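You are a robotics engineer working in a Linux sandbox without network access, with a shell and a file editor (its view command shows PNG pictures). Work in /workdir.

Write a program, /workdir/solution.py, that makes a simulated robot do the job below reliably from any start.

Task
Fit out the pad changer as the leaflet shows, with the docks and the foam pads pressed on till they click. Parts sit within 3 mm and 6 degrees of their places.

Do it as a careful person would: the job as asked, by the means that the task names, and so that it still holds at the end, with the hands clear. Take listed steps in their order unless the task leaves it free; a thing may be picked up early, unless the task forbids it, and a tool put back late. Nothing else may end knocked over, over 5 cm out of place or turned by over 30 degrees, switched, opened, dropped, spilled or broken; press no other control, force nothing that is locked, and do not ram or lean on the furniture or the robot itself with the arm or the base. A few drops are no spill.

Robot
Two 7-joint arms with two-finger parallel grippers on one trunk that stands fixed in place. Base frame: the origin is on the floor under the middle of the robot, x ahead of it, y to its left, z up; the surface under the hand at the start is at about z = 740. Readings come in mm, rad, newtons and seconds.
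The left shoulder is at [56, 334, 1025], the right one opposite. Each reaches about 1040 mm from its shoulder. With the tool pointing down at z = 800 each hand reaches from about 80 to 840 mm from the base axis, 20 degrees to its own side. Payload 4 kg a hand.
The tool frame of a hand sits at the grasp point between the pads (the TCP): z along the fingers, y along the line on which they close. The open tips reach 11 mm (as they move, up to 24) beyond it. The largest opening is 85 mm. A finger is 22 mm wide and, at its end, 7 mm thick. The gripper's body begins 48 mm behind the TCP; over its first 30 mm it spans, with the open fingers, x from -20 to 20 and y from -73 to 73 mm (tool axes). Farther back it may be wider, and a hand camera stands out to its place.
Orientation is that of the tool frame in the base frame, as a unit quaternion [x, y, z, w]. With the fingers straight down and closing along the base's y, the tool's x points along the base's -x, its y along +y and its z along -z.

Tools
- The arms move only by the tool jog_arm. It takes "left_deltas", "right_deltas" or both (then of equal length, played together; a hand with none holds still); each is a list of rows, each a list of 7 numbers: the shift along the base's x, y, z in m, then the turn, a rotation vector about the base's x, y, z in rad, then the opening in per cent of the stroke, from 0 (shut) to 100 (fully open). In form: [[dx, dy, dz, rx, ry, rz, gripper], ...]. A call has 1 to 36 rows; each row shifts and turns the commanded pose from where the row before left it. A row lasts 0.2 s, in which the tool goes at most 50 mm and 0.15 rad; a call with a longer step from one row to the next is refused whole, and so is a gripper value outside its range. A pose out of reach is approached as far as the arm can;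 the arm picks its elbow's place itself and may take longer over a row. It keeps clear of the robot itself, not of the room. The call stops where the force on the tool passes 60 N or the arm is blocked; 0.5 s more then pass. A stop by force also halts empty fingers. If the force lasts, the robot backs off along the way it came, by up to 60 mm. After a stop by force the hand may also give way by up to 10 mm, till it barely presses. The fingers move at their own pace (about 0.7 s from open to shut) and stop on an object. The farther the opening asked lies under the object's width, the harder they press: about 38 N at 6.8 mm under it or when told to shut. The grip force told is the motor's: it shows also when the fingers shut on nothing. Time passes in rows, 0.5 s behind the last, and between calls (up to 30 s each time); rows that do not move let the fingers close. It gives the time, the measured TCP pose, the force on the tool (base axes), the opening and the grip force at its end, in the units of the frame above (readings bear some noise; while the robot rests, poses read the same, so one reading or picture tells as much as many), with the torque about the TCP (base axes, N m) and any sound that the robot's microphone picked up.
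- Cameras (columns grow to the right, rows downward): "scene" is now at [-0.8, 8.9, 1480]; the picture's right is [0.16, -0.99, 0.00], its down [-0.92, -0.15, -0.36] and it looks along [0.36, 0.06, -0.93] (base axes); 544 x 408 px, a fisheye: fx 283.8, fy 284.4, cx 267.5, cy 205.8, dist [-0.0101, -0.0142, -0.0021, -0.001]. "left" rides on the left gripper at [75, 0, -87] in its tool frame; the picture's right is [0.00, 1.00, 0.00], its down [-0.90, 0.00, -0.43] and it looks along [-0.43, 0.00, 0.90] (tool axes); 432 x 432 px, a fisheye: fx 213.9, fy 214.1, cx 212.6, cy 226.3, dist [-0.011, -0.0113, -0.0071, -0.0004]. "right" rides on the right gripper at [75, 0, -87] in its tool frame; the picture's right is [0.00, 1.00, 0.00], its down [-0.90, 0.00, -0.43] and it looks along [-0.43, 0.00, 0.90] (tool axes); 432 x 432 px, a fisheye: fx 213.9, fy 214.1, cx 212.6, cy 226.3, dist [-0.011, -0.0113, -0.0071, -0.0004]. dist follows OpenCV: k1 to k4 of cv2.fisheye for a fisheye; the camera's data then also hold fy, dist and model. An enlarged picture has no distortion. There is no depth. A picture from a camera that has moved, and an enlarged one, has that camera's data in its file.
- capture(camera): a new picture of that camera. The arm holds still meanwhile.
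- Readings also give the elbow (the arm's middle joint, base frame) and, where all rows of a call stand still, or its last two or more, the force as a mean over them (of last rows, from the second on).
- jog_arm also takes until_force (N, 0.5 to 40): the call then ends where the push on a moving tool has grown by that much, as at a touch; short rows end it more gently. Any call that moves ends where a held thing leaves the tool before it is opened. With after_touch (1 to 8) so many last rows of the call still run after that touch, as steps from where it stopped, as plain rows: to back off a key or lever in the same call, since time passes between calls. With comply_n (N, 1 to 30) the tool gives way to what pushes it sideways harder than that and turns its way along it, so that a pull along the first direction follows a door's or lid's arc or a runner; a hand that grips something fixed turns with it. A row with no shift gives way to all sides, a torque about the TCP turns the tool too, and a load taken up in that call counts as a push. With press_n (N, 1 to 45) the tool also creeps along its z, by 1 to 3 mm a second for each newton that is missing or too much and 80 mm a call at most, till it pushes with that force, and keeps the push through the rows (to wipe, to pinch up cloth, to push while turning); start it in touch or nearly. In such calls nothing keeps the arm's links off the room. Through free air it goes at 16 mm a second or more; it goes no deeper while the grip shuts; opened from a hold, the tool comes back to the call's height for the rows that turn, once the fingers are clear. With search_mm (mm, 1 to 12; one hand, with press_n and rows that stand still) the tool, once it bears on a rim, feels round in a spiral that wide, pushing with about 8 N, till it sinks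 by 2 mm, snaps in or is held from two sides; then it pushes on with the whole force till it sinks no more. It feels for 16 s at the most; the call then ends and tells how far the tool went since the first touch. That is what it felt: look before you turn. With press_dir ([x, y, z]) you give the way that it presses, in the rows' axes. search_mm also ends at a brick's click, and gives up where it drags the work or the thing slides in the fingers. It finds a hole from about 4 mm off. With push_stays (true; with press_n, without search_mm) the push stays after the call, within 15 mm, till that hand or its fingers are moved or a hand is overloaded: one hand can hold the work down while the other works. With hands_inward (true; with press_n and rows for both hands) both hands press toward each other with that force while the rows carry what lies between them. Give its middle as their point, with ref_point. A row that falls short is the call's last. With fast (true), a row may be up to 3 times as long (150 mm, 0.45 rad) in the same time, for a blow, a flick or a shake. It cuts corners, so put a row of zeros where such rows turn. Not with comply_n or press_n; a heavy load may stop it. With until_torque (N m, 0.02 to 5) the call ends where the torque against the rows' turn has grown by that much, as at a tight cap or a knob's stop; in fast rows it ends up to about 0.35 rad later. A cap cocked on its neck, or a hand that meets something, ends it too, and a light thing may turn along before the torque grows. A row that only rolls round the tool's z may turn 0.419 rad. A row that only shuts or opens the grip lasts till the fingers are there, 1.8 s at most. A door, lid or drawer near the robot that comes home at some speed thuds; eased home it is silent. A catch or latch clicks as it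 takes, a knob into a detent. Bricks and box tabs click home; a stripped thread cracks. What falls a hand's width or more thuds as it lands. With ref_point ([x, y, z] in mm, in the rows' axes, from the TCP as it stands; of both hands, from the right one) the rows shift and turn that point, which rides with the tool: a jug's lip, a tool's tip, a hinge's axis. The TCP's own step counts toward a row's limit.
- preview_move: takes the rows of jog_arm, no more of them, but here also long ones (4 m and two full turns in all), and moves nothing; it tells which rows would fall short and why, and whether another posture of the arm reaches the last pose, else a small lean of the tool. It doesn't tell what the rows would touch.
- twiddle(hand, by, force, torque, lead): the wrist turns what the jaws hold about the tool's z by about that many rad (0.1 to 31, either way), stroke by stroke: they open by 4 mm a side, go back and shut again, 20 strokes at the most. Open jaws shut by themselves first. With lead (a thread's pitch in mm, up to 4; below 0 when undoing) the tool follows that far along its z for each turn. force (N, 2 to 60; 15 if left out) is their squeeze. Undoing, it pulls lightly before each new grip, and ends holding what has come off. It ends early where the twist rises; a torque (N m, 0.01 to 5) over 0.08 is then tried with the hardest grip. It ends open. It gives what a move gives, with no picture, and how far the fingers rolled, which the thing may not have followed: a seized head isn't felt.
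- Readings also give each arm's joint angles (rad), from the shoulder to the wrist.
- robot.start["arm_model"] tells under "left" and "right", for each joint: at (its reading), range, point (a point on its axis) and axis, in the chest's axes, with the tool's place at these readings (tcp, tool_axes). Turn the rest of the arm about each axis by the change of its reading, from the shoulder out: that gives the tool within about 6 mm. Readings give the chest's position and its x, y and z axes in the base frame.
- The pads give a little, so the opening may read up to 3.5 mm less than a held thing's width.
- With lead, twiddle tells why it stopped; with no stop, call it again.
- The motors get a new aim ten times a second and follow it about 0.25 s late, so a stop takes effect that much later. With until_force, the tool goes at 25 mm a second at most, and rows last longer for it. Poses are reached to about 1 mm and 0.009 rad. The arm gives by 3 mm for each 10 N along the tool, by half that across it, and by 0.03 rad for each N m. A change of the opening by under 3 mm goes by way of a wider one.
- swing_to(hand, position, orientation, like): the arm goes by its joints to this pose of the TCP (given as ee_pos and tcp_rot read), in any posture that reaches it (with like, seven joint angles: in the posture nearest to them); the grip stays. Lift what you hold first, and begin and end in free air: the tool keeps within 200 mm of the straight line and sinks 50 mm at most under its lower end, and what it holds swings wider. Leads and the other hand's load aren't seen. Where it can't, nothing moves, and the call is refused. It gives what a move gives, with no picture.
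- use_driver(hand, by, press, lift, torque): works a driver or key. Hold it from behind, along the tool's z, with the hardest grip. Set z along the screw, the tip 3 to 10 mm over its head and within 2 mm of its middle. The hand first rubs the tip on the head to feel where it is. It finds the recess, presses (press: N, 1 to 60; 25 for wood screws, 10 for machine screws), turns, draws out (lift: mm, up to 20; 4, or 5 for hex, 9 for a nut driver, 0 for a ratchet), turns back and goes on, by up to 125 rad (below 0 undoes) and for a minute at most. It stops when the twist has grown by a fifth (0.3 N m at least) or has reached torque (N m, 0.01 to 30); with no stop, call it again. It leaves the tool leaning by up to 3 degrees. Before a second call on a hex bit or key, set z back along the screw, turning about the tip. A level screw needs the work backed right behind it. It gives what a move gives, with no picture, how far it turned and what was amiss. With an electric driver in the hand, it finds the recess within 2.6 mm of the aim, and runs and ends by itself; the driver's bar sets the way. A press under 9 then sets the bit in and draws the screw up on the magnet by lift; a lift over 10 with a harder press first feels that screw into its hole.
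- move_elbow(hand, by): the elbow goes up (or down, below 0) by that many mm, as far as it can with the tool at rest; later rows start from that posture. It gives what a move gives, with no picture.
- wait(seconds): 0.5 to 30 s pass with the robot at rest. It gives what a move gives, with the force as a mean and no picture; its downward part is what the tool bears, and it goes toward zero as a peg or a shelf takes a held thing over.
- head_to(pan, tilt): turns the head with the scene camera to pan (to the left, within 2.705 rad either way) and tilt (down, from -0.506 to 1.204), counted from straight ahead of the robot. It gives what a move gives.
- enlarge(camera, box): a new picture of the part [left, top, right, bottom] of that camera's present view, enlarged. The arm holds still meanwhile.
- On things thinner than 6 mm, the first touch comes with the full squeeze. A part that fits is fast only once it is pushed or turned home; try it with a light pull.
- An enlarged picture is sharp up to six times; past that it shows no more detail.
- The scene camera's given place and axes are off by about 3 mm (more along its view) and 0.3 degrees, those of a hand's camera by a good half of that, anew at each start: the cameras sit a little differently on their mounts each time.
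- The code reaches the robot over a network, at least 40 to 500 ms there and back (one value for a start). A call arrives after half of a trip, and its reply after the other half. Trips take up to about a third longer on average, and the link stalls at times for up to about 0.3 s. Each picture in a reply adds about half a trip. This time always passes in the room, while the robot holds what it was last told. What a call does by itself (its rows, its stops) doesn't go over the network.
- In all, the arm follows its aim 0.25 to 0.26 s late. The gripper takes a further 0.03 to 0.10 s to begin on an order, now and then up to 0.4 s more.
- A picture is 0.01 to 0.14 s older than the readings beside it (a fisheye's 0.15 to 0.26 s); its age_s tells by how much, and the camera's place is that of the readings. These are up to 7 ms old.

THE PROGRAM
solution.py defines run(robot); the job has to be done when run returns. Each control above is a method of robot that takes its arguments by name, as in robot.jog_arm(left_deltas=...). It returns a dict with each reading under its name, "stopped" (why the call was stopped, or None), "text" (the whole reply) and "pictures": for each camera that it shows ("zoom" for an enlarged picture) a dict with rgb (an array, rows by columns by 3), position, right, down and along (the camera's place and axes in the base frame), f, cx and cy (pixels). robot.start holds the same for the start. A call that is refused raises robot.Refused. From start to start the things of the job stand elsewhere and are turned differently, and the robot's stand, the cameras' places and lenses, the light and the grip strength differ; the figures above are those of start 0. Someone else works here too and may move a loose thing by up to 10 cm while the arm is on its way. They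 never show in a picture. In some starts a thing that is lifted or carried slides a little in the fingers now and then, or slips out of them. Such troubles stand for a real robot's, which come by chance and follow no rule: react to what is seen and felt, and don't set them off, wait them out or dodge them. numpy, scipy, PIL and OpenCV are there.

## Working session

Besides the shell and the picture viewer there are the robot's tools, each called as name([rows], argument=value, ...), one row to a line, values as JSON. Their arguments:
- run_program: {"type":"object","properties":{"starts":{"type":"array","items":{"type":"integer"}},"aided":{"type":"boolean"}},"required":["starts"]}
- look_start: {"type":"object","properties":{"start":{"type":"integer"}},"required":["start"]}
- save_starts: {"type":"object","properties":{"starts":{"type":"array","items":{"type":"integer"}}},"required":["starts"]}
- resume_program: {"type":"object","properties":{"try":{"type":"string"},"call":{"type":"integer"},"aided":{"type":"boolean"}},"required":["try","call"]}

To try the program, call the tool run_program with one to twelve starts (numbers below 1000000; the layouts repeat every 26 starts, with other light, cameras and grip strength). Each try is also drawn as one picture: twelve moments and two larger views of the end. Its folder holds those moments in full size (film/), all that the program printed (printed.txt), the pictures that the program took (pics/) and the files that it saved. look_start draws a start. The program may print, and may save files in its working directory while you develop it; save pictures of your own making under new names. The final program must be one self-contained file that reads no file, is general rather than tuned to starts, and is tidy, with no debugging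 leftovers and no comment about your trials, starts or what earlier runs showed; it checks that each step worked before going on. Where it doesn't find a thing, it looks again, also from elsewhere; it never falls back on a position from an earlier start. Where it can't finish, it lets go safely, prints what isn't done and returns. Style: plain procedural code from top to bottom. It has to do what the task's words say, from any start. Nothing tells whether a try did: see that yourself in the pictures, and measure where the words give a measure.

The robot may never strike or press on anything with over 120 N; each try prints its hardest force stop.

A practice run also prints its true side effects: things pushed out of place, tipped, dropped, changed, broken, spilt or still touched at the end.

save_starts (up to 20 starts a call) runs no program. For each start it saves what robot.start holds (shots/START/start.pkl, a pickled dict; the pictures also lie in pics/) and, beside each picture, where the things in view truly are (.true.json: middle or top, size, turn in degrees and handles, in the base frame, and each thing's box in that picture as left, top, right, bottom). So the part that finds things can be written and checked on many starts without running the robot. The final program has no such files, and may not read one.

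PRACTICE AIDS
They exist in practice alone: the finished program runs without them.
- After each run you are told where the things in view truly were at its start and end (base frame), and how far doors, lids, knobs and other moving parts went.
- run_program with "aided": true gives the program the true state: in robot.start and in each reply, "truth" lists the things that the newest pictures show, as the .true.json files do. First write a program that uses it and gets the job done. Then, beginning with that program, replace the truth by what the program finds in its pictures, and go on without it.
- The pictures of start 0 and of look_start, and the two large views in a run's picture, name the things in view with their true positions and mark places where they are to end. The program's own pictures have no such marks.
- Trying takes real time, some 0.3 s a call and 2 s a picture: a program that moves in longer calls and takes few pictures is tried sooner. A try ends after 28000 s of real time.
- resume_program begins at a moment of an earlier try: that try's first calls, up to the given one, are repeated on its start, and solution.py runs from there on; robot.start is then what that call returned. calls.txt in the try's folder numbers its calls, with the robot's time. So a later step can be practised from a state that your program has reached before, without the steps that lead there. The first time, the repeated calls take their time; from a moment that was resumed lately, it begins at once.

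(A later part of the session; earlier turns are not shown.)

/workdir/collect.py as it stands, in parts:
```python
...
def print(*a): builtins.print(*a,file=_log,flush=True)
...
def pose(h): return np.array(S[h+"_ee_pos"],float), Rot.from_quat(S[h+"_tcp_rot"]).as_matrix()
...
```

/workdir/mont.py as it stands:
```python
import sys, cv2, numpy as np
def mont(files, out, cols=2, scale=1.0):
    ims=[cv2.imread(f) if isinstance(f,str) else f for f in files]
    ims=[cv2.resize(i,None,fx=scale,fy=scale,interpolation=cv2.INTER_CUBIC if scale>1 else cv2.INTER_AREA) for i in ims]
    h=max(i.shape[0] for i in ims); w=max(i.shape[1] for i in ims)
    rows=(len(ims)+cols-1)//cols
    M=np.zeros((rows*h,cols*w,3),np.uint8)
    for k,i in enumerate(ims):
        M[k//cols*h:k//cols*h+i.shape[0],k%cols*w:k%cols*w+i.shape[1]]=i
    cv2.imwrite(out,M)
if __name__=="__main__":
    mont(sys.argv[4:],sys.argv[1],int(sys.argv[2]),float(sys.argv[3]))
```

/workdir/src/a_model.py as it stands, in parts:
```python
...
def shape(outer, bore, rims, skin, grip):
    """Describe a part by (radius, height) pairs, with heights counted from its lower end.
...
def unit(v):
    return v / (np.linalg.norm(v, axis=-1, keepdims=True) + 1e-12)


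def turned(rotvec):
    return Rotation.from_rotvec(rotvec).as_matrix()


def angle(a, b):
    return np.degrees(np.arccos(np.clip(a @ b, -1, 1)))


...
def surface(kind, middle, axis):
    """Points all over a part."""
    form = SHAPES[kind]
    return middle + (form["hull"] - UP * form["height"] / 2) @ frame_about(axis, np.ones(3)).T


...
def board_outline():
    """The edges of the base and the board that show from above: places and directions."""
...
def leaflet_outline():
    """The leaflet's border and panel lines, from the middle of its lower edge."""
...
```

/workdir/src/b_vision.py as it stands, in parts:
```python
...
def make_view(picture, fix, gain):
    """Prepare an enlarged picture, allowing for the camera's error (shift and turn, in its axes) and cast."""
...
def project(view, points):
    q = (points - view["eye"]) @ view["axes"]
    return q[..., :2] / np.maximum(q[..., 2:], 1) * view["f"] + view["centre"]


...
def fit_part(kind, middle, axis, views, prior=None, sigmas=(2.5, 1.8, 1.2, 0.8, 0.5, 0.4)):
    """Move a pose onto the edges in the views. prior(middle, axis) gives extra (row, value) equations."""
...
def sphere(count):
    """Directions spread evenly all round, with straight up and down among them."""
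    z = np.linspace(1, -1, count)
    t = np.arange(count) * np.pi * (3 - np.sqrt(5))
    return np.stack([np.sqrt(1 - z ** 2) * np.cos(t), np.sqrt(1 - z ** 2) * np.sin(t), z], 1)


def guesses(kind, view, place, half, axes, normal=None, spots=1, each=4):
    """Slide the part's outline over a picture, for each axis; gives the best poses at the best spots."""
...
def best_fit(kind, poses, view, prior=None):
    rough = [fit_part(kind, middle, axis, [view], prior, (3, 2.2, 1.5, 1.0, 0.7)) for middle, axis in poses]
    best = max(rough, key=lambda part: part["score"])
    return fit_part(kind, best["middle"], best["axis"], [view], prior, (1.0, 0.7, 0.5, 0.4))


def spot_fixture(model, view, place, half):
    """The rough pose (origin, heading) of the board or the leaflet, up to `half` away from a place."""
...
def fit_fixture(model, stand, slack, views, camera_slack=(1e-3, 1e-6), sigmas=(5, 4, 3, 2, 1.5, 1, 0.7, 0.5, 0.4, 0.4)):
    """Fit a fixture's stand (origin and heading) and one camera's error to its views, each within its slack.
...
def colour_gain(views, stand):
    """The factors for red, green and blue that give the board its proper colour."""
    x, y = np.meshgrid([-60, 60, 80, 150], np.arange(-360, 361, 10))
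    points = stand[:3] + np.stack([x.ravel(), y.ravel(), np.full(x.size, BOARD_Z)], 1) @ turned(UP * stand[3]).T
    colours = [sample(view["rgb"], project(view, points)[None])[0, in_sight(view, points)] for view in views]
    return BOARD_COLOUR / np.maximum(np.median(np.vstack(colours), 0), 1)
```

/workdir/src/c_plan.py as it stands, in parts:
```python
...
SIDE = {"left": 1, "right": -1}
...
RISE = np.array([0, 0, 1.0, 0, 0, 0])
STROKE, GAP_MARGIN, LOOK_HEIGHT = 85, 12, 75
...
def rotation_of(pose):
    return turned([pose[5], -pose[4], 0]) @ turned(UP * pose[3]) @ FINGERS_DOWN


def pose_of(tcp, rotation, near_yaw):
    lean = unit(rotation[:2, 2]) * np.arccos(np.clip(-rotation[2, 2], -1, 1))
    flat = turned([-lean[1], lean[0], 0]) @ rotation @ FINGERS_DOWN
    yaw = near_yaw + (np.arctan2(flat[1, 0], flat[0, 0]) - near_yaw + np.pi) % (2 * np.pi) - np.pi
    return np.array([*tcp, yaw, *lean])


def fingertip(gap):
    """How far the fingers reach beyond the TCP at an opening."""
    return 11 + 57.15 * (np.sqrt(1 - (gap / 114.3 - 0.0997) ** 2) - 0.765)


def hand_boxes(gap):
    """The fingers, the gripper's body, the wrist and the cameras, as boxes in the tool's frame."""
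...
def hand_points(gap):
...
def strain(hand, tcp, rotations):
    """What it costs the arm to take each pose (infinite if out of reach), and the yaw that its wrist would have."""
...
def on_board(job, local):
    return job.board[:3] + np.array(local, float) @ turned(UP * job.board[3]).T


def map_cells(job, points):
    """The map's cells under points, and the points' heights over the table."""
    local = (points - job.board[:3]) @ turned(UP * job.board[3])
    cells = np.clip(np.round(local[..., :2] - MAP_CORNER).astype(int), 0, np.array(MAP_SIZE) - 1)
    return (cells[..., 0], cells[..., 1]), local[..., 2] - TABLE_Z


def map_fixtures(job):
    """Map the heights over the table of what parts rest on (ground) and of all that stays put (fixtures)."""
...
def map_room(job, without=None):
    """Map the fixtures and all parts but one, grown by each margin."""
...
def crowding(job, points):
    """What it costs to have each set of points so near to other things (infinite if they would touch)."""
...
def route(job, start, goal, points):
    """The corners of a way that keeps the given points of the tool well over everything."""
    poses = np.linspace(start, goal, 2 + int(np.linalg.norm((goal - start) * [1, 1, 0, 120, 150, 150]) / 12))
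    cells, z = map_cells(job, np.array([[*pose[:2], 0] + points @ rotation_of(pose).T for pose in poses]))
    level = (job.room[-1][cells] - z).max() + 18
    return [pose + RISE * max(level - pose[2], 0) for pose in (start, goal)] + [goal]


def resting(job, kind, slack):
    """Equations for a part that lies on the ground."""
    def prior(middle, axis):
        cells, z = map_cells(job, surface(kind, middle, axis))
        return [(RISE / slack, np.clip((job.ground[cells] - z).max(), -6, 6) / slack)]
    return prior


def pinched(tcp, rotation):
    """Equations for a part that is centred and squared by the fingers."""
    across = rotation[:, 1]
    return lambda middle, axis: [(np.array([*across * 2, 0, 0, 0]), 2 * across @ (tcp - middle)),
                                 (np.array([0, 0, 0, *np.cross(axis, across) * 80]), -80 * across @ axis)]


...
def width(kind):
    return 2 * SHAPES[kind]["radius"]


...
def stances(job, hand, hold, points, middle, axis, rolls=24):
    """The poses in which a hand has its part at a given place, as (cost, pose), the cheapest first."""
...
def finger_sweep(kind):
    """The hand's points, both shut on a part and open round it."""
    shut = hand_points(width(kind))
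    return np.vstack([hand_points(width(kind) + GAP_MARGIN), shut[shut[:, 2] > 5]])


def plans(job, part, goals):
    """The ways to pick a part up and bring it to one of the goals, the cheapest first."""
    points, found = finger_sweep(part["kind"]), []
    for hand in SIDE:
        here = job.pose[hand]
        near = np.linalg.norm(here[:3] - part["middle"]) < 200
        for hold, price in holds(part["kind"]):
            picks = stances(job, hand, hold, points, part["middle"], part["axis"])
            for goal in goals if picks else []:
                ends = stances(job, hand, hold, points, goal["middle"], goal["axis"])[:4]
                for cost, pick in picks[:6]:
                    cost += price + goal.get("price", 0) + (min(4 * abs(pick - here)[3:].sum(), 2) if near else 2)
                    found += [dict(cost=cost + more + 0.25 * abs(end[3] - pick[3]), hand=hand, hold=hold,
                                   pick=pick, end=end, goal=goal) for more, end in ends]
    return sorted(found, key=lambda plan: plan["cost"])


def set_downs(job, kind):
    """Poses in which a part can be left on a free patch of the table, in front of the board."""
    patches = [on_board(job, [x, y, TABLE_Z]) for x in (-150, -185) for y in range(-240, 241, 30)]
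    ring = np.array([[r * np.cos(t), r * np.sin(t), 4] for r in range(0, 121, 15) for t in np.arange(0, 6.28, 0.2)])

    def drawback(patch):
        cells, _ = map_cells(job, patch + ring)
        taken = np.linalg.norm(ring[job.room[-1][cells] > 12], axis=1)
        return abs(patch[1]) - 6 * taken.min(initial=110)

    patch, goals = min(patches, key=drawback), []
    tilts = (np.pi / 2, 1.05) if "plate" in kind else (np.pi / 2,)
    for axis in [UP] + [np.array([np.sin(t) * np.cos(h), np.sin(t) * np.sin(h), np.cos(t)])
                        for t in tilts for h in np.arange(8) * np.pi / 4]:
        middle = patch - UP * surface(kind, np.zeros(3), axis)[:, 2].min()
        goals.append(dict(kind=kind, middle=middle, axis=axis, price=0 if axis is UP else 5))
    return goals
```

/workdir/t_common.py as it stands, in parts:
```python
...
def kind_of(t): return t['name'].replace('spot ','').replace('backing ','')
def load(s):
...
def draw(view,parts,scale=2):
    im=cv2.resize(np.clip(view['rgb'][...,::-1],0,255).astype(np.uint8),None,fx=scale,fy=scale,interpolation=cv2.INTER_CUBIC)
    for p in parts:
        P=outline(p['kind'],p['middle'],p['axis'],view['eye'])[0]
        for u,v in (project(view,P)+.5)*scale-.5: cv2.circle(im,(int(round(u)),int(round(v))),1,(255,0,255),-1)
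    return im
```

View /workdir/v/b.png

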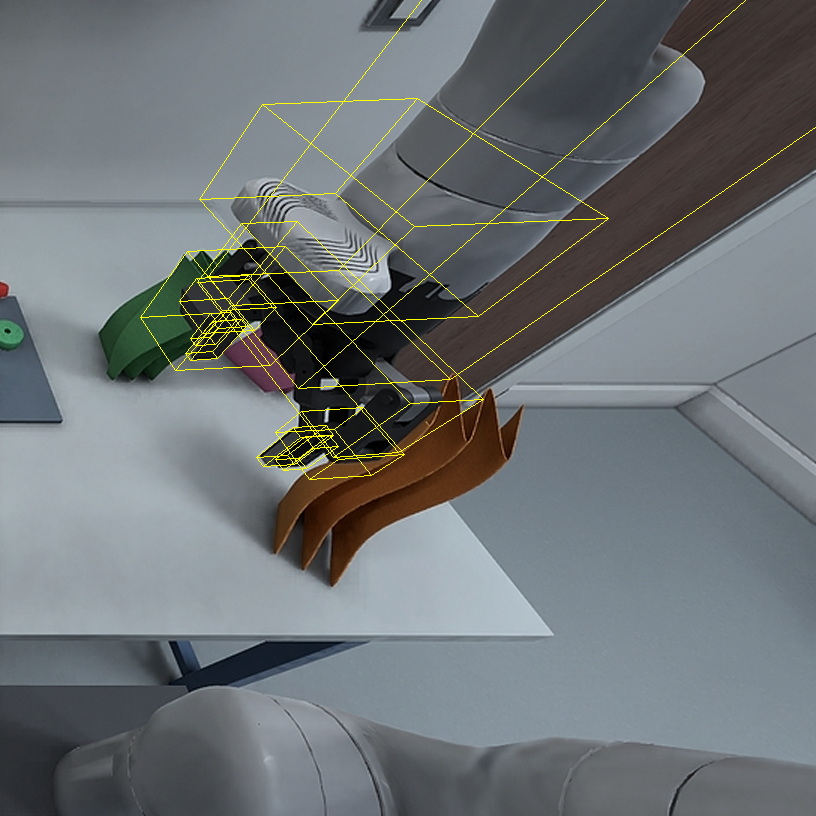

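```bash
cd /workdir && cat > src/d_act.py <<'E'


# ---------------------------------------------------------------- moving

PARKED = {hand: np.array([270, 340 * side, 1150, 1.5 * side, 0, 0]) for hand, side in SIDE.items()}
PARKED_JOINTS = np.array([-0.2, -0.25, -0.2, 1.75, -0.05, 1.65, 1.6])


def take_in(job, reply):
    """Keep a reply's readings. The wrist's joints tell how far round each hand is wound."""
    job.now.update(reply)
    job.clicked |= "heard: snap" in reply.get("text", "")
    for hand, side in SIDE.items():
        tcp, joints = job.now[hand + "_ee_pos"], job.now[hand + "_joint angles"]
        yaw = np.arctan2(tcp[1] - 332 * side, tcp[0] - 58) + side * (np.pi - joints[6] - 0.8 * joints[4])
        job.pose[hand] = pose_of(tcp, Rotation.from_quat(job.now[hand + "_tcp_rot"]).as_matrix(), yaw)


def call(job, control, **arguments):
    reply = getattr(job.robot, control)(**arguments)
    take_in(job, reply)
    return reply


def rows_through(job, hand, corners, stride, swing=0.14, ending=(0.65, 0.3, 0.05)):
    """Rows that take a hand through some poses, slowing down at each."""
    rows, start = [], job.pose[hand]
    for goal in corners:
        span = goal - start
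        count = max(np.linalg.norm(span[:3]) / stride, (abs(span[3]) + np.linalg.norm(span[4:])) / swing)
        if count > 1e-3:
            shares = np.cumsum([0] + [1] * int(count) + list(ending))
            poses = start + np.outer(shares / shares[-1], span)
            rows += [[*(b - a)[:3] / 1000, *Rotation.from_matrix(rotation_of(b) @ rotation_of(a).T).as_rotvec(),
                      job.grip[hand]] for a, b in zip(poses, poses[1:])]
        start = goal
    return rows


def is_near(a, b, distance, turn):
    return np.linalg.norm(a[:3] - b[:3]) < distance and np.linalg.norm(a[3:] - b[3:]) < turn


def move(job, hand, corners, stride=45, **options):
    """Move through some poses; tells whether the hand got to the last one."""
    rows = rows_through(job, hand, corners, stride) + [[0] * 6 + [job.grip[hand]]]
    for first in range(0, len(rows), 36):
        if call(job, "jog_arm", **{hand + "_deltas": rows[first:first + 36]}, **options)["stopped"]:
            break
    return is_near(job.pose[hand], corners[-1], 5, 0.06)


def creep(job, hand, goal, force):
    """Move slowly, stopping at a touch."""
    return move(job, hand, [goal], stride=5, until_force=force)


def travel(job, hand, goal, kind=None, hold=None):
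    """Go to a pose over all that is in the way, empty or with a part."""
    points = load_points(kind, hold) if kind else hand_points(job.grip[hand] * STROKE / 100)
    return move(job, hand, route(job, job.pose[hand], goal, points), stride=35 if kind else 45)


def load_points(kind, hold):
    return np.vstack([hand_points(width(kind)), surface(kind, *hold)])


def can_follow(job, hand, corners):
    rows = rows_through(job, hand, corners, stride=300, swing=0.6, ending=(1,))
    try:
        return not rows or "fall short" not in job.robot.preview_move(**{hand + "_deltas": rows})["text"]
    except job.robot.Refused:
        return False


def set_fingers(job, hand, gap):
    job.grip[hand] = min(100 * gap / STROKE, 100)
    call(job, "jog_arm", **{hand + "_deltas": [[0] * 6 + [job.grip[hand]]]})


def is_holding(job, hand, kind):
    return -4 < job.now[hand + "_finger_gap"] - width(kind) < 2


def backed_off(pose, distance):
    """A pose that far up from another, along a way on which open fingers pass a part."""
    across = rotation_of(pose)[:, 1]
    return pose + np.append(unit(UP - across[2] * across) * distance, np.zeros(3))


def swing_to_park(job, hand):
    move(job, hand, [job.pose[hand] + RISE * max(1120 - job.pose[hand][2], 0)])
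    call(job, "swing_to", hand=hand, position=PARKED[hand][:3].tolist(), like=PARKED_JOINTS.tolist(),
         orientation=Rotation.from_matrix(rotation_of(PARKED[hand])).as_quat().tolist())


def park(job, hand):
    """Take a hand out of the head's view, with the arm in a posture that can go anywhere."""
    if not is_near(job.pose[hand], PARKED[hand], 30, 0.2):
        map_room(job)
        travel(job, hand, PARKED[hand])
        if abs(job.now[hand + "_joint angles"] - PARKED_JOINTS).max() > 0.9:
            swing_to_park(job, hand)


# ---------------------------------------------------------------- looking

AXES = sphere(70)
TILES = [(30, y) for y in (-360, -120, 120, 360)]
LEAST_SCORE = 0.3


def camera_pose(picture):
    return np.array(picture["position"]), np.stack([picture[k] for k in ("right", "down", "along")], 1)


def snap(job, camera, place, size):
    """An enlarged picture of a patch about `size` wide round a place."""
    lens = job.lens[camera]
    eye, axes = camera_pose(lens)
    if camera in SIDE:
        tcp, rotation = job.pose[camera][:3], rotation_of(job.pose[camera])
        eye, axes = tcp + rotation @ job.mount[camera][0], rotation @ job.mount[camera][1]
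    ray = (place - eye) @ axes
    off = np.arctan2(np.hypot(ray[0], ray[1]), ray[2])
    spot = [lens["cx"], lens["cy"]] + unit(ray[:2]) * lens["f"] * off * (1 + lens["dist"] @ off ** np.array([2, 4, 6, 8]))
    limits = np.array(lens["rgb"].shape[1::-1])
    half = np.clip(lens["f"] * size / 2 / np.linalg.norm(ray), 36, limits.min() / 2)
    spot = np.clip(spot, half, limits - half)
    reply = call(job, "enlarge", camera=camera, box=[int(edge) for edge in (*spot - half, *spot + half)])
    view = make_view(reply["pictures"]["zoom"], job.fix[camera], job.gain[camera])
    if camera in SIDE:
        view["fingers"] = tcp, rotation, hand_boxes(job.now[camera + "_finger_gap"])[:7]
    return view


def hover(job, hand, place, roll, lean=0.0, sway=0.0):
    """Bring a hand's camera over a place, leaning outward no less than asked and as far as the reach needs."""
    outward = unit(place[:2] - [58, 332 * SIDE[hand]])
    yaw = np.arctan2(outward[1], outward[0]) + SIDE[hand] * roll
    poses = np.array([[0, 0, 0, yaw, *(outward * more + outward[::-1] * [-sway, sway])] for more in np.arange(lean, 0.9, 0.05)])
    rotations = np.array([rotation_of(pose) for pose in poses])
    poses[:, :3] = place - 150 * rotations[:, :, 2]
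    cost = strain(hand, poses[:, :3], rotations)[0]
    cost += crowding(job, poses[:, None, :3] + hand_points(STROKE) @ rotations.transpose(0, 2, 1))
    job.grip[hand] = 100
    return cost.min() < np.inf and travel(job, hand, poses[cost.argmin()])


def find_board(job):
    """Find the board roughly with the head, turning it about if need be."""
    for pan, tilt in ((0, 0.85), (0.35, 0.85), (-0.35, 0.85), (0, 1.1), (0, 0.65)):
        call(job, "head_to", pan=pan, tilt=tilt)
        job.lens["scene"] = call(job, "capture", camera="scene")["pictures"]["scene"]
        place = np.array([600 * np.cos(pan), 600 * np.sin(pan), 740 - TABLE_Z])
        view = snap(job, "scene", place, 1200)
        stand = spot_fixture(board_outline(), view, place, np.array([200, 250]))
        job.board, _, share = fit_fixture(board_outline(), stand, [20, 20, 10, 0.1], [view], sigmas=(9, 7, 5, 4, 3, 2))
        if share > 0.5:
            return True
    return False


def find_leaflet(job):
    place = on_board(job, [BOARD_X[1] + 60, 0, TABLE_Z])
    view = snap(job, "scene", place + [60, 0, 110], 600)
    stand = spot_fixture(leaflet_outline(), view, place, np.array([120, 150]))
    stand, _, share = fit_fixture(leaflet_outline(), stand, [20, 20, 0.1, 0.1], [view], sigmas=(6, 4, 3, 2, 1.5))
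    job.leaflet = stand if share > 0.45 else None


def head_tiles(job):
    return [snap(job, "scene", on_board(job, [x, y, BOARD_Z]), 370) for x, y in TILES]


def set_up(job):
    """Measure the board's place and, on the board, each camera's error. Tells whether that worked."""
    if not find_board(job):
        return False
    find_leaflet(job)
    map_fixtures(job)
    map_room(job)
    slack = [10, 10, 5, 0.05]
    for hand, side in SIDE.items():
        views = []
        for roll, lean, sway in ((0.6, 0, 0.3 * side), (2.0, 0, -0.3 * side), (3.5, 0.5, 0), (1.3, 0, 0), (2.7, 0.2, 0)):
            if len(views) < 3 and hover(job, hand, job.board[:3], roll, lean, sway):
                views.append(snap(job, hand, job.board[:3], 290))
        park(job, hand)
        if not views:
            return False
        job.board, job.fix[hand], share = fit_fixture(board_outline(), job.board, slack, views, (2, 0.004))
        if share < 0.45:
            return False
        job.gain[hand] = job.gain[hand] * colour_gain(views, job.board)
        slack = [0.15, 0.15, 0.3, 0.001]
    views = head_tiles(job)
    _, job.fix["scene"], share = fit_fixture(board_outline(), job.board, [1e-3, 1e-3, 1e-3, 1e-6], views, (4, 0.006))
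    job.gain["scene"] = job.gain["scene"] * colour_gain(views, job.board)
    find_leaflet(job)
    map_fixtures(job)
    for seat in job.seats:
        seat["middle"] = on_board(job, [*HOLES[seat["hole"]], seat["height"]])
    return share > 0.45


def pick_out(kind, view, place, half, axes=AXES, expected=(), prior=None):
    """The best pose of a part within `half` of a place, or None."""
    poses = sum(guesses(kind, view, place, (half, half), axes), list(expected))
    part = best_fit(kind, poses, view, prior) if poses else None
    return part if part and part["score"] > LEAST_SCORE else None


def search_ground(job, kind, view, place, half):
    """All that might be such a part, lying within `half` of a place."""
    place = np.append(place[:2], job.board[2] + BOARD_Z + 10)
    return [best_fit(kind, poses, view, resting(job, kind, 1.5)) for poses in guesses(kind, view, place, half, AXES, UP, 4)]


def missing(job, kind):
    return sum(not seat["filled"] for seat in job.seats if seat["kind"] == kind) - sum(p["kind"] == kind for p in job.loose)


def adopt(job, candidates):
    """Take the likeliest candidates for the parts that are missing."""
    def merit(part):
        return part["score"] - 0.3 * sum(np.linalg.norm(part["middle"] - spot) < 15 for spot in job.mirages)

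    for part in sorted(filter(None, candidates), key=merit, reverse=True):
        cells, z = map_cells(job, part["middle"])
        others = job.loose + [seat for seat in job.seats if seat["filled"] and seat["kind"] == part["kind"]]
        if (merit(part) > LEAST_SCORE and missing(job, part["kind"]) > 0 and job.fixtures[cells] < z + 5
                and all(np.linalg.norm(part["middle"] - other["middle"]) > 25 for other in others)):
            job.loose.append(part)


def facing(views, place):
    """The view that has a place nearest to its middle."""
    return min(views, key=lambda view: np.linalg.norm(project(view, place) / view["rgb"].shape[1::-1] - 0.5))


def is_still_there(part, view):
    found = fit_part(part["kind"], part["middle"], part["axis"], [view], sigmas=(1.5, 1, 0.7))
    shift = np.cross(found["middle"] - part["middle"], unit(part["middle"] - view["eye"]))
    return found["score"] > 0.8 * LEAST_SCORE and np.linalg.norm(shift) < 4 and angle(found["axis"], part["axis"]) < 20


def survey(job):
    """Check with the head that all is where it was, and seek what is not."""
    views = head_tiles(job)
    for hole in range(len(HOLES)):
        for seat in reversed(job.seats):
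            if seat["hole"] == hole and seat["filled"]:
                seat["filled"] = is_still_there(seat, facing(views, seat["middle"]))
                if seat["filled"]:
                    break
    job.loose = [part for part in job.loose if is_still_there(part, facing(views, part["middle"]))]
    candidates = []
    for kind in SHAPES:
        if missing(job, kind) > 0:
            for view, (x, y) in zip(views, TILES):
                candidates += search_ground(job, kind, view, on_board(job, [x, y, 0]), (220, 135))
    for seat in job.seats:
        if seat["tries"] and not seat["filled"] and missing(job, seat["kind"]) > 0:
            candidates.append(pick_out(seat["kind"], facing(views, seat["middle"]), seat["middle"], 20))
    adopt(job, candidates)


def hunt(job, kind):
    """Seek a part that the survey missed: farther out with the head, then from close by with the hands."""
    wanted, candidates = missing(job, kind), []
    for x, y in [(x, y) for x in (-260, 290) for y in range(-480, 481, 240)] + [(30, -580), (30, 580)]:
        place = on_board(job, [x, y, TABLE_Z])
        candidates += search_ground(job, kind, snap(job, "scene", place, 370), place, (150, 135))
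    adopt(job, [part for part in candidates if part["score"] > 0.5])
    places = [on_board(job, [x, y, TABLE_Z + 30]) for x in (-150, 0, 150) for y in range(-400, 401, 160)]
    hand = None
    for place in sorted(places, key=lambda place: np.linalg.norm(place - job.last_seen)):
        if missing(job, kind) < wanted:
            break
        hand, before = "left" if place[1] > 0 else "right", hand
        if before not in (None, hand):
            park(job, before)
        map_room(job)
        if hover(job, hand, place, 1.6):
            adopt(job, search_ground(job, kind, snap(job, hand, place, 260), place, (100, 100)))
    if hand:
        park(job, hand)


def held_pose(job, hand, hold):
    """The middle and the axis of a held part in the base frame."""
    rotation = rotation_of(job.pose[hand])
    return job.pose[hand][:3] + rotation @ hold[0], rotation @ hold[1]


def measure_hold(job, hand, kind, hold):
    """See how a part now sits in the fingers; None if it is not to be seen there."""
    middle, axis = held_pose(job, hand, hold)
    view = snap(job, hand, middle, 110)
    tcp, rotation = job.pose[hand][:3], rotation_of(job.pose[hand])
    axes = turned(np.outer(np.radians(np.arange(-90, 91, 10)), rotation[:, 1])) @ axis
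    part = pick_out(kind, view, middle, 15, axes, [(middle, axis)], pinched(tcp, rotation))
    return part and ((part["middle"] - tcp) @ rotation, part["axis"] @ rotation)


# ---------------------------------------------------------------- handling one part

def first_feasible(job, kind, options):
    """The cheapest plan that the arm can follow from end to end."""
    refused = []
    for plan in options:
        hand, above = plan["hand"], backed_off(plan["pick"], LOOK_HEIGHT)
        if any(hand == other["hand"] and is_near(plan["pick"], other["pick"], 99, 0.3)
               and is_near(plan["end"], other["end"], 99, 0.3) for other in refused):
            continue
        way = route(job, job.pose[hand], above, hand_points(width(kind) + GAP_MARGIN)) + [plan["pick"]]
        if can_follow(job, hand, way + route(job, plan["pick"], plan["end"], load_points(kind, plan["hold"]))):
            return plan
        refused.append(plan)
        if len(refused) == 12:
            break
    return None


def choose(job, part, seat):
    """Plan to take a part straight to its seat or, where that is awkward, to set it down for a better grip."""
    map_room(job, part)
    direct = first_feasible(job, part["kind"], plans(job, part, [seat]))
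    if direct and direct["cost"] < 15:
        return direct
    goals = set_downs(job, part["kind"])
    for goal in goals:
        goal["price"] = 2 + min((plan["cost"] for plan in plans(job, goal, [seat])[:1]), default=np.inf)
    goals = sorted((goal for goal in goals if goal["price"] < np.inf), key=lambda goal: goal["price"])[:6]
    options = [plan for plan in plans(job, part, goals) if not direct or plan["cost"] < direct["cost"]]
    return first_feasible(job, part["kind"], options) or direct


def approach(job, part, seat):
    """Bring a hand over a part and look at it closely, till the plan fits what is seen. Gives the plan."""
    kind, looked = part["kind"], False
    for _ in range(5):
        plan = choose(job, part, seat)
        if plan is None and looked:
            return None
        hand = plan["hand"] if plan else "left" if part["middle"][1] > 0 else "right"
        if plan and looked and is_near(job.pose[hand], backed_off(plan["pick"], LOOK_HEIGHT), 20, 0.3):
            return plan
        park(job, "left" if hand == "right" else "right")
        map_room(job)
        job.grip[hand] = 100 * (width(kind) + GAP_MARGIN) / STROKE
        if not (travel(job, hand, backed_off(plan["pick"], LOOK_HEIGHT)) if plan else hover(job, hand, part["middle"], 1.6)):
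            job.failed += [plan["pick"]] if plan else []
            return None
        found = pick_out(kind, snap(job, hand, part["middle"], 140), part["middle"], 30,
                         expected=[(part["middle"], part["axis"])], prior=resting(job, kind, 3))
        if found is None:
            job.mirages.append(part["middle"])
            job.loose = [other for other in job.loose if other is not part]
            return None
        part.update(found)
        looked = True
    return None


def let_go(job, hand, kind):
    set_fingers(job, hand, width(kind) + GAP_MARGIN)
    move(job, hand, [backed_off(job.pose[hand], LOOK_HEIGHT)], stride=25)


def grasp(job, part, plan):
    """Lower the open fingers round a part and shut them; tells whether they have it."""
    hand = plan["hand"]
    job.grip[hand] = 100 * (width(part["kind"]) + GAP_MARGIN) / STROKE
    move(job, hand, [backed_off(plan["pick"], LOOK_HEIGHT)])
    if creep(job, hand, plan["pick"], 4):
        set_fingers(job, hand, 0)
        if is_holding(job, hand, part["kind"]):
            job.loose = [other for other in job.loose if other is not part]
            return True
    job.failed.append(plan["pick"])
    let_go(job, hand, part["kind"])
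    return False


def bring(job, hand, hold, goal, end=None):
    """Carry a part to just over a goal, allowing for how it really sits in the fingers. Gives the hold, or None."""
    kind, lift = goal["kind"], goal.get("depth", 0)
    for measured in range(4):
        here = job.pose[hand] if end is None else end
        options = stances(job, hand, hold, finger_sweep(kind), goal["middle"], goal["axis"])
        if not options:
            return None
        end = min(options, key=lambda option: option[0] + 6 * abs(option[1] - here)[3:].sum())[1]
        if measured and is_near(job.pose[hand], end + RISE * (lift + 14), 5, 0.1):
            break
        if not (travel(job, hand, end + RISE * (lift + 14), kind, hold) and is_holding(job, hand, kind)):
            return None
        hold = measure_hold(job, hand, kind, hold)
        if hold is None:
            return None
    move(job, hand, [end + RISE * (lift + 5)])
    for _ in range(3):
        middle, axis = held_pose(job, hand, hold)
        miss = (goal["middle"] - middle - (goal["axis"] - axis) * SHAPES[kind]["height"] / 2) * [1, 1, 0]
        if np.linalg.norm(miss) < 0.5:
            break
        move(job, hand, [job.pose[hand] + np.append(miss, np.zeros(3))])
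    return hold if is_holding(job, hand, kind) else None


def push_home(job, hand, hold, seat):
    """Lower a part into its seat, feel for the opening if it catches, and press. Tells whether it is down."""
    def proud():
        return held_pose(job, hand, hold)[0][2] - seat["middle"][2]

    job.clicked = False
    creep(job, hand, job.pose[hand] - RISE * (proud() + 6), 6)
    if is_holding(job, hand, seat["kind"]) and proud() > seat["depth"] - 4:
        call(job, "jog_arm", **{hand + "_deltas": [[0] * 7] * 5}, press_n=12, search_mm=4, press_dir=[0, 0, -1])
    if is_holding(job, hand, seat["kind"]) and (proud() > 1.5 or seat["clicks"] and not job.clicked):
        creep(job, hand, job.pose[hand] - RISE * (proud() + 15), 20 if seat["clicks"] else 12)
    return proud() < 3


def is_seated(job, hand, seat):
    """Look whether a part sits in its place."""
    def on_axis(middle, _):
        return [(row, row[:3] @ (seat["middle"] - middle)) for row in np.eye(6)[:2]]

    view = snap(job, hand, seat["middle"], 110)
    part = fit_part(seat["kind"], seat["middle"], UP, [view], on_axis)
    return part["score"] > LEAST_SCORE and np.linalg.norm(part["middle"] - seat["middle"]) < 2.5 and angle(part["axis"], UP) < 5


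def set_down(job, hand, kind, hold, plan=None):
    """Leave a held part on the table: as planned, or else in any way that the hand can."""
    goals = set_downs(job, kind)
    for goal, end in ([(plan["goal"], plan["end"])] if plan else []) + [(goals[0], None)]:
        if bring(job, hand, hold, goal, end) or job.now[hand + "_finger_gap"] < 4:
            break
    else:
        travel(job, hand, np.append(goals[0]["middle"] + UP * 70, job.pose[hand][3:]), kind, hold)
    if job.now[hand + "_finger_gap"] >= 4:
        creep(job, hand, job.pose[hand] - RISE * (job.pose[hand][2] - job.board[2] - TABLE_Z), 3)
    let_go(job, hand, kind)


def work_on(job, part, seat):
    """One go at a seat. Whatever comes of it, the hand ends empty."""
    plan = approach(job, part, seat)
    job.last_seen = part["middle"]
    if plan is None or not grasp(job, part, plan):
        return
    hand, kind, hold, end = plan["hand"], part["kind"], plan["hold"], plan["end"]
    if plan["goal"] is not seat:
        set_down(job, hand, kind, hold, plan)
        return
    offset = part["middle"] - seat["middle"]
    started = np.linalg.norm(offset[:2]) < 4 and offset[2] < seat["depth"] - 3 and angle(part["axis"], UP) < 8
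    for _ in range(3):
        found = hold if started else bring(job, hand, hold, seat, end)
        job.last_seen = job.pose[hand][:3]
        if found is None:
            break
        hold, end, started = found, None, False
        if push_home(job, hand, hold, seat):
            let_go(job, hand, kind)
            seat["filled"] = is_seated(job, hand, seat)
            return
        if not is_holding(job, hand, kind):
            break
    if job.now[hand + "_finger_gap"] >= 4:
        set_down(job, hand, kind, hold)
    else:
        move(job, hand, [backed_off(job.pose[hand], LOOK_HEIGHT)])


# ---------------------------------------------------------------- the job

def new_job(robot):
    seats = [dict(kind=kind, hole=hole, height=height, depth=depth, clicks=clicks, axis=UP, step=step, filled=False, tries=0)
             for step, row in enumerate(STEPS) for kind, hole, height, depth, clicks in row]
    lens = dict(robot.start["pictures"])
    job = SimpleNamespace(robot=robot, now={}, pose={}, grip=dict(left=100, right=100), clicked=False,
                          lens=lens, mount={}, fix={name: np.zeros(6) for name in lens}, gain={name: 1 for name in lens},
                          board=None, leaflet=None, seats=seats, loose=[], mirages=[], failed=[], last_seen=np.zeros(3))
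    take_in(job, robot.start)
    for hand in SIDE:
        (eye, axes), rotation = camera_pose(lens[hand]), rotation_of(job.pose[hand])
        job.mount[hand] = (eye - job.pose[hand][:3]) @ rotation, rotation.T @ axes
    return job


def next_task(job):
    """The next seat of the earliest unfinished step, and the part for it (None if none is known)."""
    todo = [seat for seat in job.seats if not seat["filled"]]
    seat = min(todo, key=lambda seat: (seat["step"], seat["tries"] // 4))
    twins = [other for other in todo if other["kind"] == seat["kind"] and other is not seat]

    def way(part):
        distance = np.linalg.norm(part["middle"] - seat["middle"])
        return -1e6 * (distance < 25) + distance ** 2 - sum(np.sum((part["middle"] - twin["middle"]) ** 2) for twin in twins)

    return seat, min((part for part in job.loose if part["kind"] == seat["kind"]), key=way, default=None)


def fit_out(job):
    for hand in SIDE:
        swing_to_park(job, hand)
    if not (set_up(job) or set_up(job)):
        print("The pad changer was not found.")
        return
    while True:
        survey(job)
        if all(seat["filled"] for seat in job.seats):
            return
        seat, part = next_task(job)
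        if part is None:
            hunt(job, seat["kind"])
            seat, part = next_task(job)
        seat["tries"] += 1 if part else 4
        if seat["tries"] > 12:
            return
        if part:
            work_on(job, part, seat)
        for hand in SIDE:
            park(job, hand)


def run(robot):
    job = new_job(robot)
    fit_out(job)
    undone = [f"{seat['kind']} at hole {seat['hole'] + 1}" for seat in job.seats if not seat["filled"]]
    print("Not done: " + ", ".join(undone) if undone else "The pad changer is fitted out.")
E
python3 - <<'E'
s=open('/workdir/src/c_plan.py').read()
s=s.replace('''                    cost += price + goal.get("price", 0) + (min(4 * abs(pick - here)[3:].sum(), 2) if near else 2)
''','''                    cost += price + goal.get("price", 0) + (min(4 * abs(pick - here)[3:].sum(), 2) if near else 2)
                    cost += 4 * sum(is_near(pick, other, 12, 0.35) for other in job.failed)
''')
s=s.replace('''        goals.append(dict(kind=kind, middle=middle, axis=axis, price=0 if axis is UP else 5))''','''        goals.append(dict(kind=kind, middle=middle, axis=axis))''')
s=s.replace('''def fingertip(gap):''','''def is_near(a, b, distance, turn):
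    return np.linalg.norm(a[:3] - b[:3]) < distance and np.linalg.norm(a[3:] - b[3:]) < turn


def fingertip(gap):''')
open('/workdir/src/c_plan.py','w').write(s)
s=open('/workdir/src/d_act.py').read()
s=s.replace('''def is_near(a, b, distance, turn):
    return np.linalg.norm(a[:3] - b[:3]) < distance and np.linalg.norm(a[3:] - b[3:]) < turn


''','')
open('/workdir/src/d_act.py','w').write(s)
E
cat > t_hand.py <<'E'
from t_common import *
for s in map(int,sys.argv[1:]):
    D,job=load(s);map_fixtures(job);job.mirages=[];job.failed=[];job.pose=dict(PARKED)
    job.seats=[dict(kind=kind, hole=hole, height=height, depth=depth, clicks=clicks, axis=UP, step=step, filled=False, tries=0,middle=on_board(job,[*HOLES[hole],height])) for step, row in enumerate(STEPS) for kind, hole, height, depth, clicks in row]
    V=[D['view'](p,'scene') for p in D['head']]
    vl=D['view'](D['leaflet'],'scene')
    st=spot_fixture(leaflet_outline(),vl,D['B']+[220,0,-28],np.array([70,120]))
    job.leaflet=fit_fixture(leaflet_outline(),st,[20,20,.1,.1],[vl],sigmas=(6,4,3,2,1.5))[0];map_fixtures(job)
    head_tiles=lambda job:V
    t0=time.time();survey(job);t1=time.time();n=len(job.loose);survey(job);print('start',s,'survey %.1f %.1f'%(t1-t0,time.time()-t1),n,len(job.loose))
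    for t,h,pics in D['parts']:
        k=kind_of(t);c=np.array(t['centre'])
        p=min([p for p in job.loose if p['kind']==k],key=lambda p:np.linalg.norm(p['middle']-c),default=None)
        line='%-12s t%3d '%(k,t['tilt'])
        if p is None: print(line,'MISSING');continue
        line+='head %.2f %s %3d |'%(p['score'],np.round(p['middle']-c).astype(int),angle(p['axis'],UP))
        for pic in pics:
            q=pick_out(k,D['view'](pic,h),p['middle'],30,expected=[(p['middle'],p['axis'])],prior=resting(job,k,3))
            line+=' %.2f %s %3d |'%(q['score'],np.round(q['middle']-c,1),angle(q['axis'],UP)) if q else ' NONE |'
        if q is None or np.linalg.norm(p['middle']-c)>4 or np.linalg.norm(q['middle']-c)>1.5 or t['tilt']>0 or angle(q['axis'],UP)>3: print(line)
E
python3 t_hand.py 1 2 3 4 > /tmp/o1 & python3 t_hand.py 6 8 9 10 > /tmp/o2; wait; cat /tmp/o1 /tmp/o2
```

```text
Traceback (most recent call last):
  File "/workdir/t_hand.py", line 10, in <module>
    t0=time.time();survey(job);t1=time.time();n=len(job.loose);survey(job);print('start',s,'survey %.1f %.1f'%(t1-t0,time.time()-t1),n,len(job.loose))
                   ~~~~~~^^^^^
  File "<string>", line 923, in survey
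  File "<string>", line 846, in head_tiles
  File "<string>", line 792, in snap
AttributeError: 'types.SimpleNamespace' object has no attribute 'lens'
Traceback (most recent call last):
  File "/workdir/t_hand.py", line 10, in <module>
    t0=time.time();survey(job);t1=time.time();n=len(job.loose);survey(job);print('start',s,'survey %.1f %.1f'%(t1-t0,time.time()-t1),n,len(job.loose))
                   ~~~~~~^^^^^
  File "<string>", line 923, in survey
  File "<string>", line 846, in head_tiles
  File "<string>", line 792, in snap
AttributeError: 'types.SimpleNamespace' object has no attribute 'lens'
```

```bash
cd /workdir && sed -i 's/^    head_tiles=lambda job:V/    import t_common;t_common.head_tiles=lambda job:V/' t_hand.py && export OMP_NUM_THREADS=1 OPENBLAS_NUM_THREADS=1 && (python3 t_hand.py 1 2 3 4 > /tmp/o1 & python3 t_hand.py 6 8 9 10 > /tmp/o2; wait; cat /tmp/o1 /tmp/o2)
```

```text
start 1 survey 27.7 0.1 12 12
tall dock    t 90 head 0.83 [-114 -185   22]   0 | NONE | NONE |
blue pad     t 13 head 0.64 [-1  1  1]  17 | 0.78 [ 0.6 -1.6 -5.8]  13 | 0.70 [ 2.7 -0.7 -5.4]  15 |
purple pad   t  0 head 0.68 [1 0 1]   2 | 0.76 [ 3.1 -1.2 -8.1]   1 | 0.77 [-0.  -2.3 -6.5]   2 |
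green pad    t  0 head 0.60 [-1  1  2]   5 | 0.80 [-0.1 -1.3 -4.9]   2 | 0.80 [ 2.1 -0.8 -6.3]   2 |
red pad      t 25 head 0.65 [0 0 1]  28 | 0.65 [ 1.2 -1.2 -2. ]  30 | 0.66 [-0.4 -2.7 -5.1]  26 |
start 2 survey 22.9 0.2 12 12
large plate  t 51 head 0.68 [0 0 1]  52 | 0.89 [ 0.2 -0.1 -0.7]  50 | 0.85 [ 1.4  0.3 -0.7]  51 |
short dock   t180 head 0.61 [1 0 1] 175 | 0.80 [ 1.8  1.  -1.9] 179 | 0.83 [-0.1  0.7 -0.7] 179 |
blue pad     t 14 head 0.56 [-3  0  2]   7 | 0.73 [ 2.  -0.2 -3. ]  22 | 0.76 [ 0.7 -2.1 -4.6]  15 |
small plate  t  0 head 0.73 [0 0 0]   3 | 0.93 [ 0.5 -0.8  0.6]   1 | 0.92 [1.7 0.1 0. ]   0 |
purple pad   t  0 head 0.65 [ 2 -1  1]   3 | 0.76 [ 3.  -1.1 -7.9]   1 | 0.77 [-0.2 -2.9 -6.5]   2 |
green pad    t  0 head 0.45 [-10   4   9]   3 | 0.80 [ 0.8 -1.6 -4.7]   2 | 0.73 [ 2.8 -0.7 -4.6]   1 |
red pad      t  0 head 0.53 [-9  5  9]   6 | 0.49 [ 3.8 -2.6  1.2]  19 | 0.76 [-0.3 -2.6 -5.9]   2 |
start 3 survey 23.9 0.2 12 12
short dock   t  0 head 0.74 [0 1 0]   0 | 0.79 [ 0.6  1.3 -1.1]   1 | 0.80 [-0.8  1.  -1.1]   1 |
short dock   t  0 head 0.79 [0 1 0]   0 | 0.77 [-0.7  1.2 -0.8]   1 | 0.75 [ 0.4  0.9 -1.2]   1 |
tall dock    t 90 head 0.59 [-317 -164   13]   2 | NONE | NONE |
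large plate  t  0 head 0.80 [0 1 0]   1 | 0.90 [-0.3  1.3 -0.4]   0 | 0.92 [-1.2  1.1  0. ]   0 |
red pad      t 28 head 0.62 [-1  0  1]  31 | 0.64 [ 0.5 -0.6 -1.5]  33 | 0.63 [ 0.1 -2.2 -4.1]  32 |
purple pad   t  0 head 0.57 [-3  1  2]   8 | 0.78 [ 3.3 -1.  -8.9]   1 | 0.75 [-0.3 -2.  -6.2]   1 |
green pad    t 13 head 0.64 [-3  1  1]   6 | 0.75 [-0.4 -1.8 -5.6]  14 | 0.79 [ 1.1 -0.4 -4.9]  13 |
blue pad     t 12 head 0.62 [-2  1  2]  15 | 0.75 [ 1.7 -1.3 -6.2]  12 | 0.73 [-1.5 -1.3 -6. ]  12 |
start 4 survey 25.3 0.2 12 12
short dock   t  0 head 0.73 [1 1 0]   0 | 0.77 [ 0.3  1.2 -1.4]   0 | 0.84 [ 1.6  0.9 -1.3]   0 |
red pad      t  0 head 0.39 [-3  1  3]   8 | 0.62 [ 4.8  0.2 -8. ]   1 | 0.74 [ 1.5 -1.4 -6.7]   1 |
blue pad     t  0 head 0.60 [-2  1  3]   6 | 0.79 [ 1.1 -1.3 -5.4]   1 | 0.78 [ 3.8 -0.2 -6.9]   1 |
green pad    t  0 head 0.62 [-1  1  2]   4 | 0.80 [ 0.1 -1.1 -5.3]   2 | 0.80 [ 2.   0.1 -6.1]   2 |
purple pad   t  0 head 0.60 [1 0 0]   0 | 0.71 [ 1.9 -1.  -6.8]   0 | 0.73 [-0.5 -1.7 -6.3]   2 |
start 6 survey 28.2 0.2 12 12
small plate  t 90 head 0.65 [1 0 0]  90 | 0.74 [-0.   0.1 -0.2]  90 | 0.76 [ 0.4 -0.5  0.3]  90 |
short dock   t 69 head 0.59 [ 0 -1  1]  67 | 0.75 [ 0.8 -0.4 -1.8]  68 | 0.76 [-0.3  0.2 -0.9]  69 |
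blue pad     t  0 head 0.61 [-1  1  2]   5 | 0.82 [-0.4 -1.6 -5. ]   2 | 0.80 [ 1.8 -1.1 -6.4]   1 |
green pad    t  0 head 0.54 [-1  1  1]   3 | 0.75 [ 1.6 -1.6 -6.3]   1 | 0.79 [-0.9 -1.9 -4.9]   2 |
red pad      t 29 head 0.61 [-1 -1  1]  31 | 0.66 [-1.7 -3.  -5.9]  31 | 0.62 [ 0.4 -1.1 -2. ]  33 |
purple pad   t 17 head 0.62 [-1  1  1]  18 | 0.68 [ 1.6 -1.7 -5.7]  18 | 0.67 [-0.9 -1.7 -4.5]  19 |
start 8 survey 27.1 0.2 12 12
short dock   t  0 head 0.72 [1 0 0]   0 | 0.70 [ 0.4  0.9 -0.6]   1 | 0.79 [ 0.7  0.8 -1.6]   0 |
tall dock    t 90 head 0.47 [290 -59  23]   4 | NONE | NONE |
short dock   t 90 head 0.62 [1 0 0]  89 | 0.72 [ 0.1  0.4 -0.2]  89 | 0.78 [ 0.7  1.3 -1.6]  89 |
green pad    t  0 head 0.57 [-2  1  2]   6 | 0.79 [ 2.  -0.3 -6.2]   2 | 0.80 [ 0.2 -1.7 -4.7]   2 |
blue pad     t  0 head 0.65 [1 0 1]   2 | 0.80 [ 0.4 -1.7 -5.2]   2 | 0.79 [ 2.2 -0.1 -6. ]   1 |
red pad      t 23 head 0.46 [-23   6  14]  46 | 0.60 [1.3 0.2 0.2]  16 | 0.44 [-0.8  2.2  6.5]  20 |
small plate  t 63 head 0.73 [0 0 1]  64 | 0.75 [-0.2 -1.5 -1. ]  63 | 0.85 [ 0.5 -0.5 -0.6]  62 |
purple pad   t  0 head 0.68 [1 0 1]   3 | 0.72 [ 1.9 -1.  -6.6]   1 | 0.74 [-0.4 -2.5 -6.5]   2 |
start 9 survey 22.3 0.2 12 12
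large plate  t  0 head 0.84 [0 1 0]   0 | 0.88 [-0.2  1.5 -0.2]   0 | 0.84 [ 0.5  1.5 -0.1]   1 |
short dock   t  0 head 0.73 [0 1 0]   1 | 0.77 [ 0.1  1.5 -1.3]   0 | 0.75 [-0.7  1.4 -0.7]   0 |
short dock   t  0 head 0.75 [0 1 0]   1 | 0.80 [-0.8  1.5 -0.9]   1 | 0.73 [ 0.1  1.7 -1.4]   1 |
tall dock    t 90 head 0.52 [-8  1  6]  89 | 0.63 [-0.5  0.3 -0.5]  88 | 0.59 [ 1.1 -0.1 -0.3]  77 |
green pad    t  0 head 0.59 [-2  1  1]   4 | 0.76 [ 0.2 -1.3 -4.9]   2 | 0.76 [ 2.3  0.2 -6. ]   1 |
blue pad     t  0 head 0.60 [-2  2  2]   5 | 0.82 [ 1.7 -0.7 -6. ]   1 | 0.79 [-0.9 -1.1 -5.3]   2 |
purple pad   t  0 head 0.70 [-2  2  1]   3 | 0.80 [ 0.2 -1.5 -5.9]   2 | 0.73 [ 1.9 -0.4 -4.3]   2 |
red pad      t 21 head 0.58 [-2  3  2]  22 | 0.65 [ 1.4 -1.2 -6.9]  22 | 0.62 [-1.4 -1.6 -5.9]  23 |
start 10 survey 22.5 0.1 12 12
short dock   t 90 head 0.70 [0 0 0]  90 | 0.72 [ 0.3  1.2 -1.7]  91 | 0.80 [ 0.4  0.2 -1.1]  90 |
blue pad     t  0 head 0.65 [1 0 1]   2 | 0.77 [-0.2  2.1 -6.1]   1 | 0.78 [ 3.1  1.  -7.3]   0 |
tall dock    t  0 head 0.75 [0 0 0]   0 | 0.83 [ 0.4  0.3 -0.3]   0 | 0.91 [-1.3  0.1 -0.8]   0 |
red pad      t  0 head 0.64 [1 0 1]   3 | 0.66 [ 0.8 -2.1 -6.7]   1 | 0.73 [ 4.8  0.3 -8.3]   0 |
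purple pad   t  0 head 0.73 [-1  0  1]   3 | 0.77 [ 3.3 -0.1 -4.3]   2 | 0.78 [ 1.9 -2.1 -5.8]   2 |
green pad    t 13 head 0.65 [-1  1  1]  15 | 0.70 [ 2.6 -0.6 -6.2]  14 | 0.72 [-0.1 -2.  -6.4]  14 |
```

```bash
cd /workdir && cat > t_pad.py <<'E'
from t_common import *
ims=[]
for s in (1,3,9):
    D,job=load(s)
    for t,h,pics in D['parts']:
        if 'pad' in t['name'] and t['tilt']==0 and len(ims)<6:
            for pic in pics[:1]:
                v=D['view'](pic,h);c=np.array(t['centre']);k=kind_of(t)
                pr=lambda m,a:[(np.array([0,0,10.,0,0,0]),10*(c[2]-m[2])),(np.array([0,0,0,300.,0,0]),300*a[1]),(np.array([0,0,0,0,300.,0]),-300*a[0])]
                p=fit_part(k,c,UP,[v],pr)
                im=draw(v,[p],2.4);u,w=(project(v,c)*2.4).astype(int);ims.append(im[max(w-260,0):w+260,max(u-260,0):u+260])
mont(ims,'v/b.png',3)
E
python3 t_pad.py
```

```text
(no output)
```

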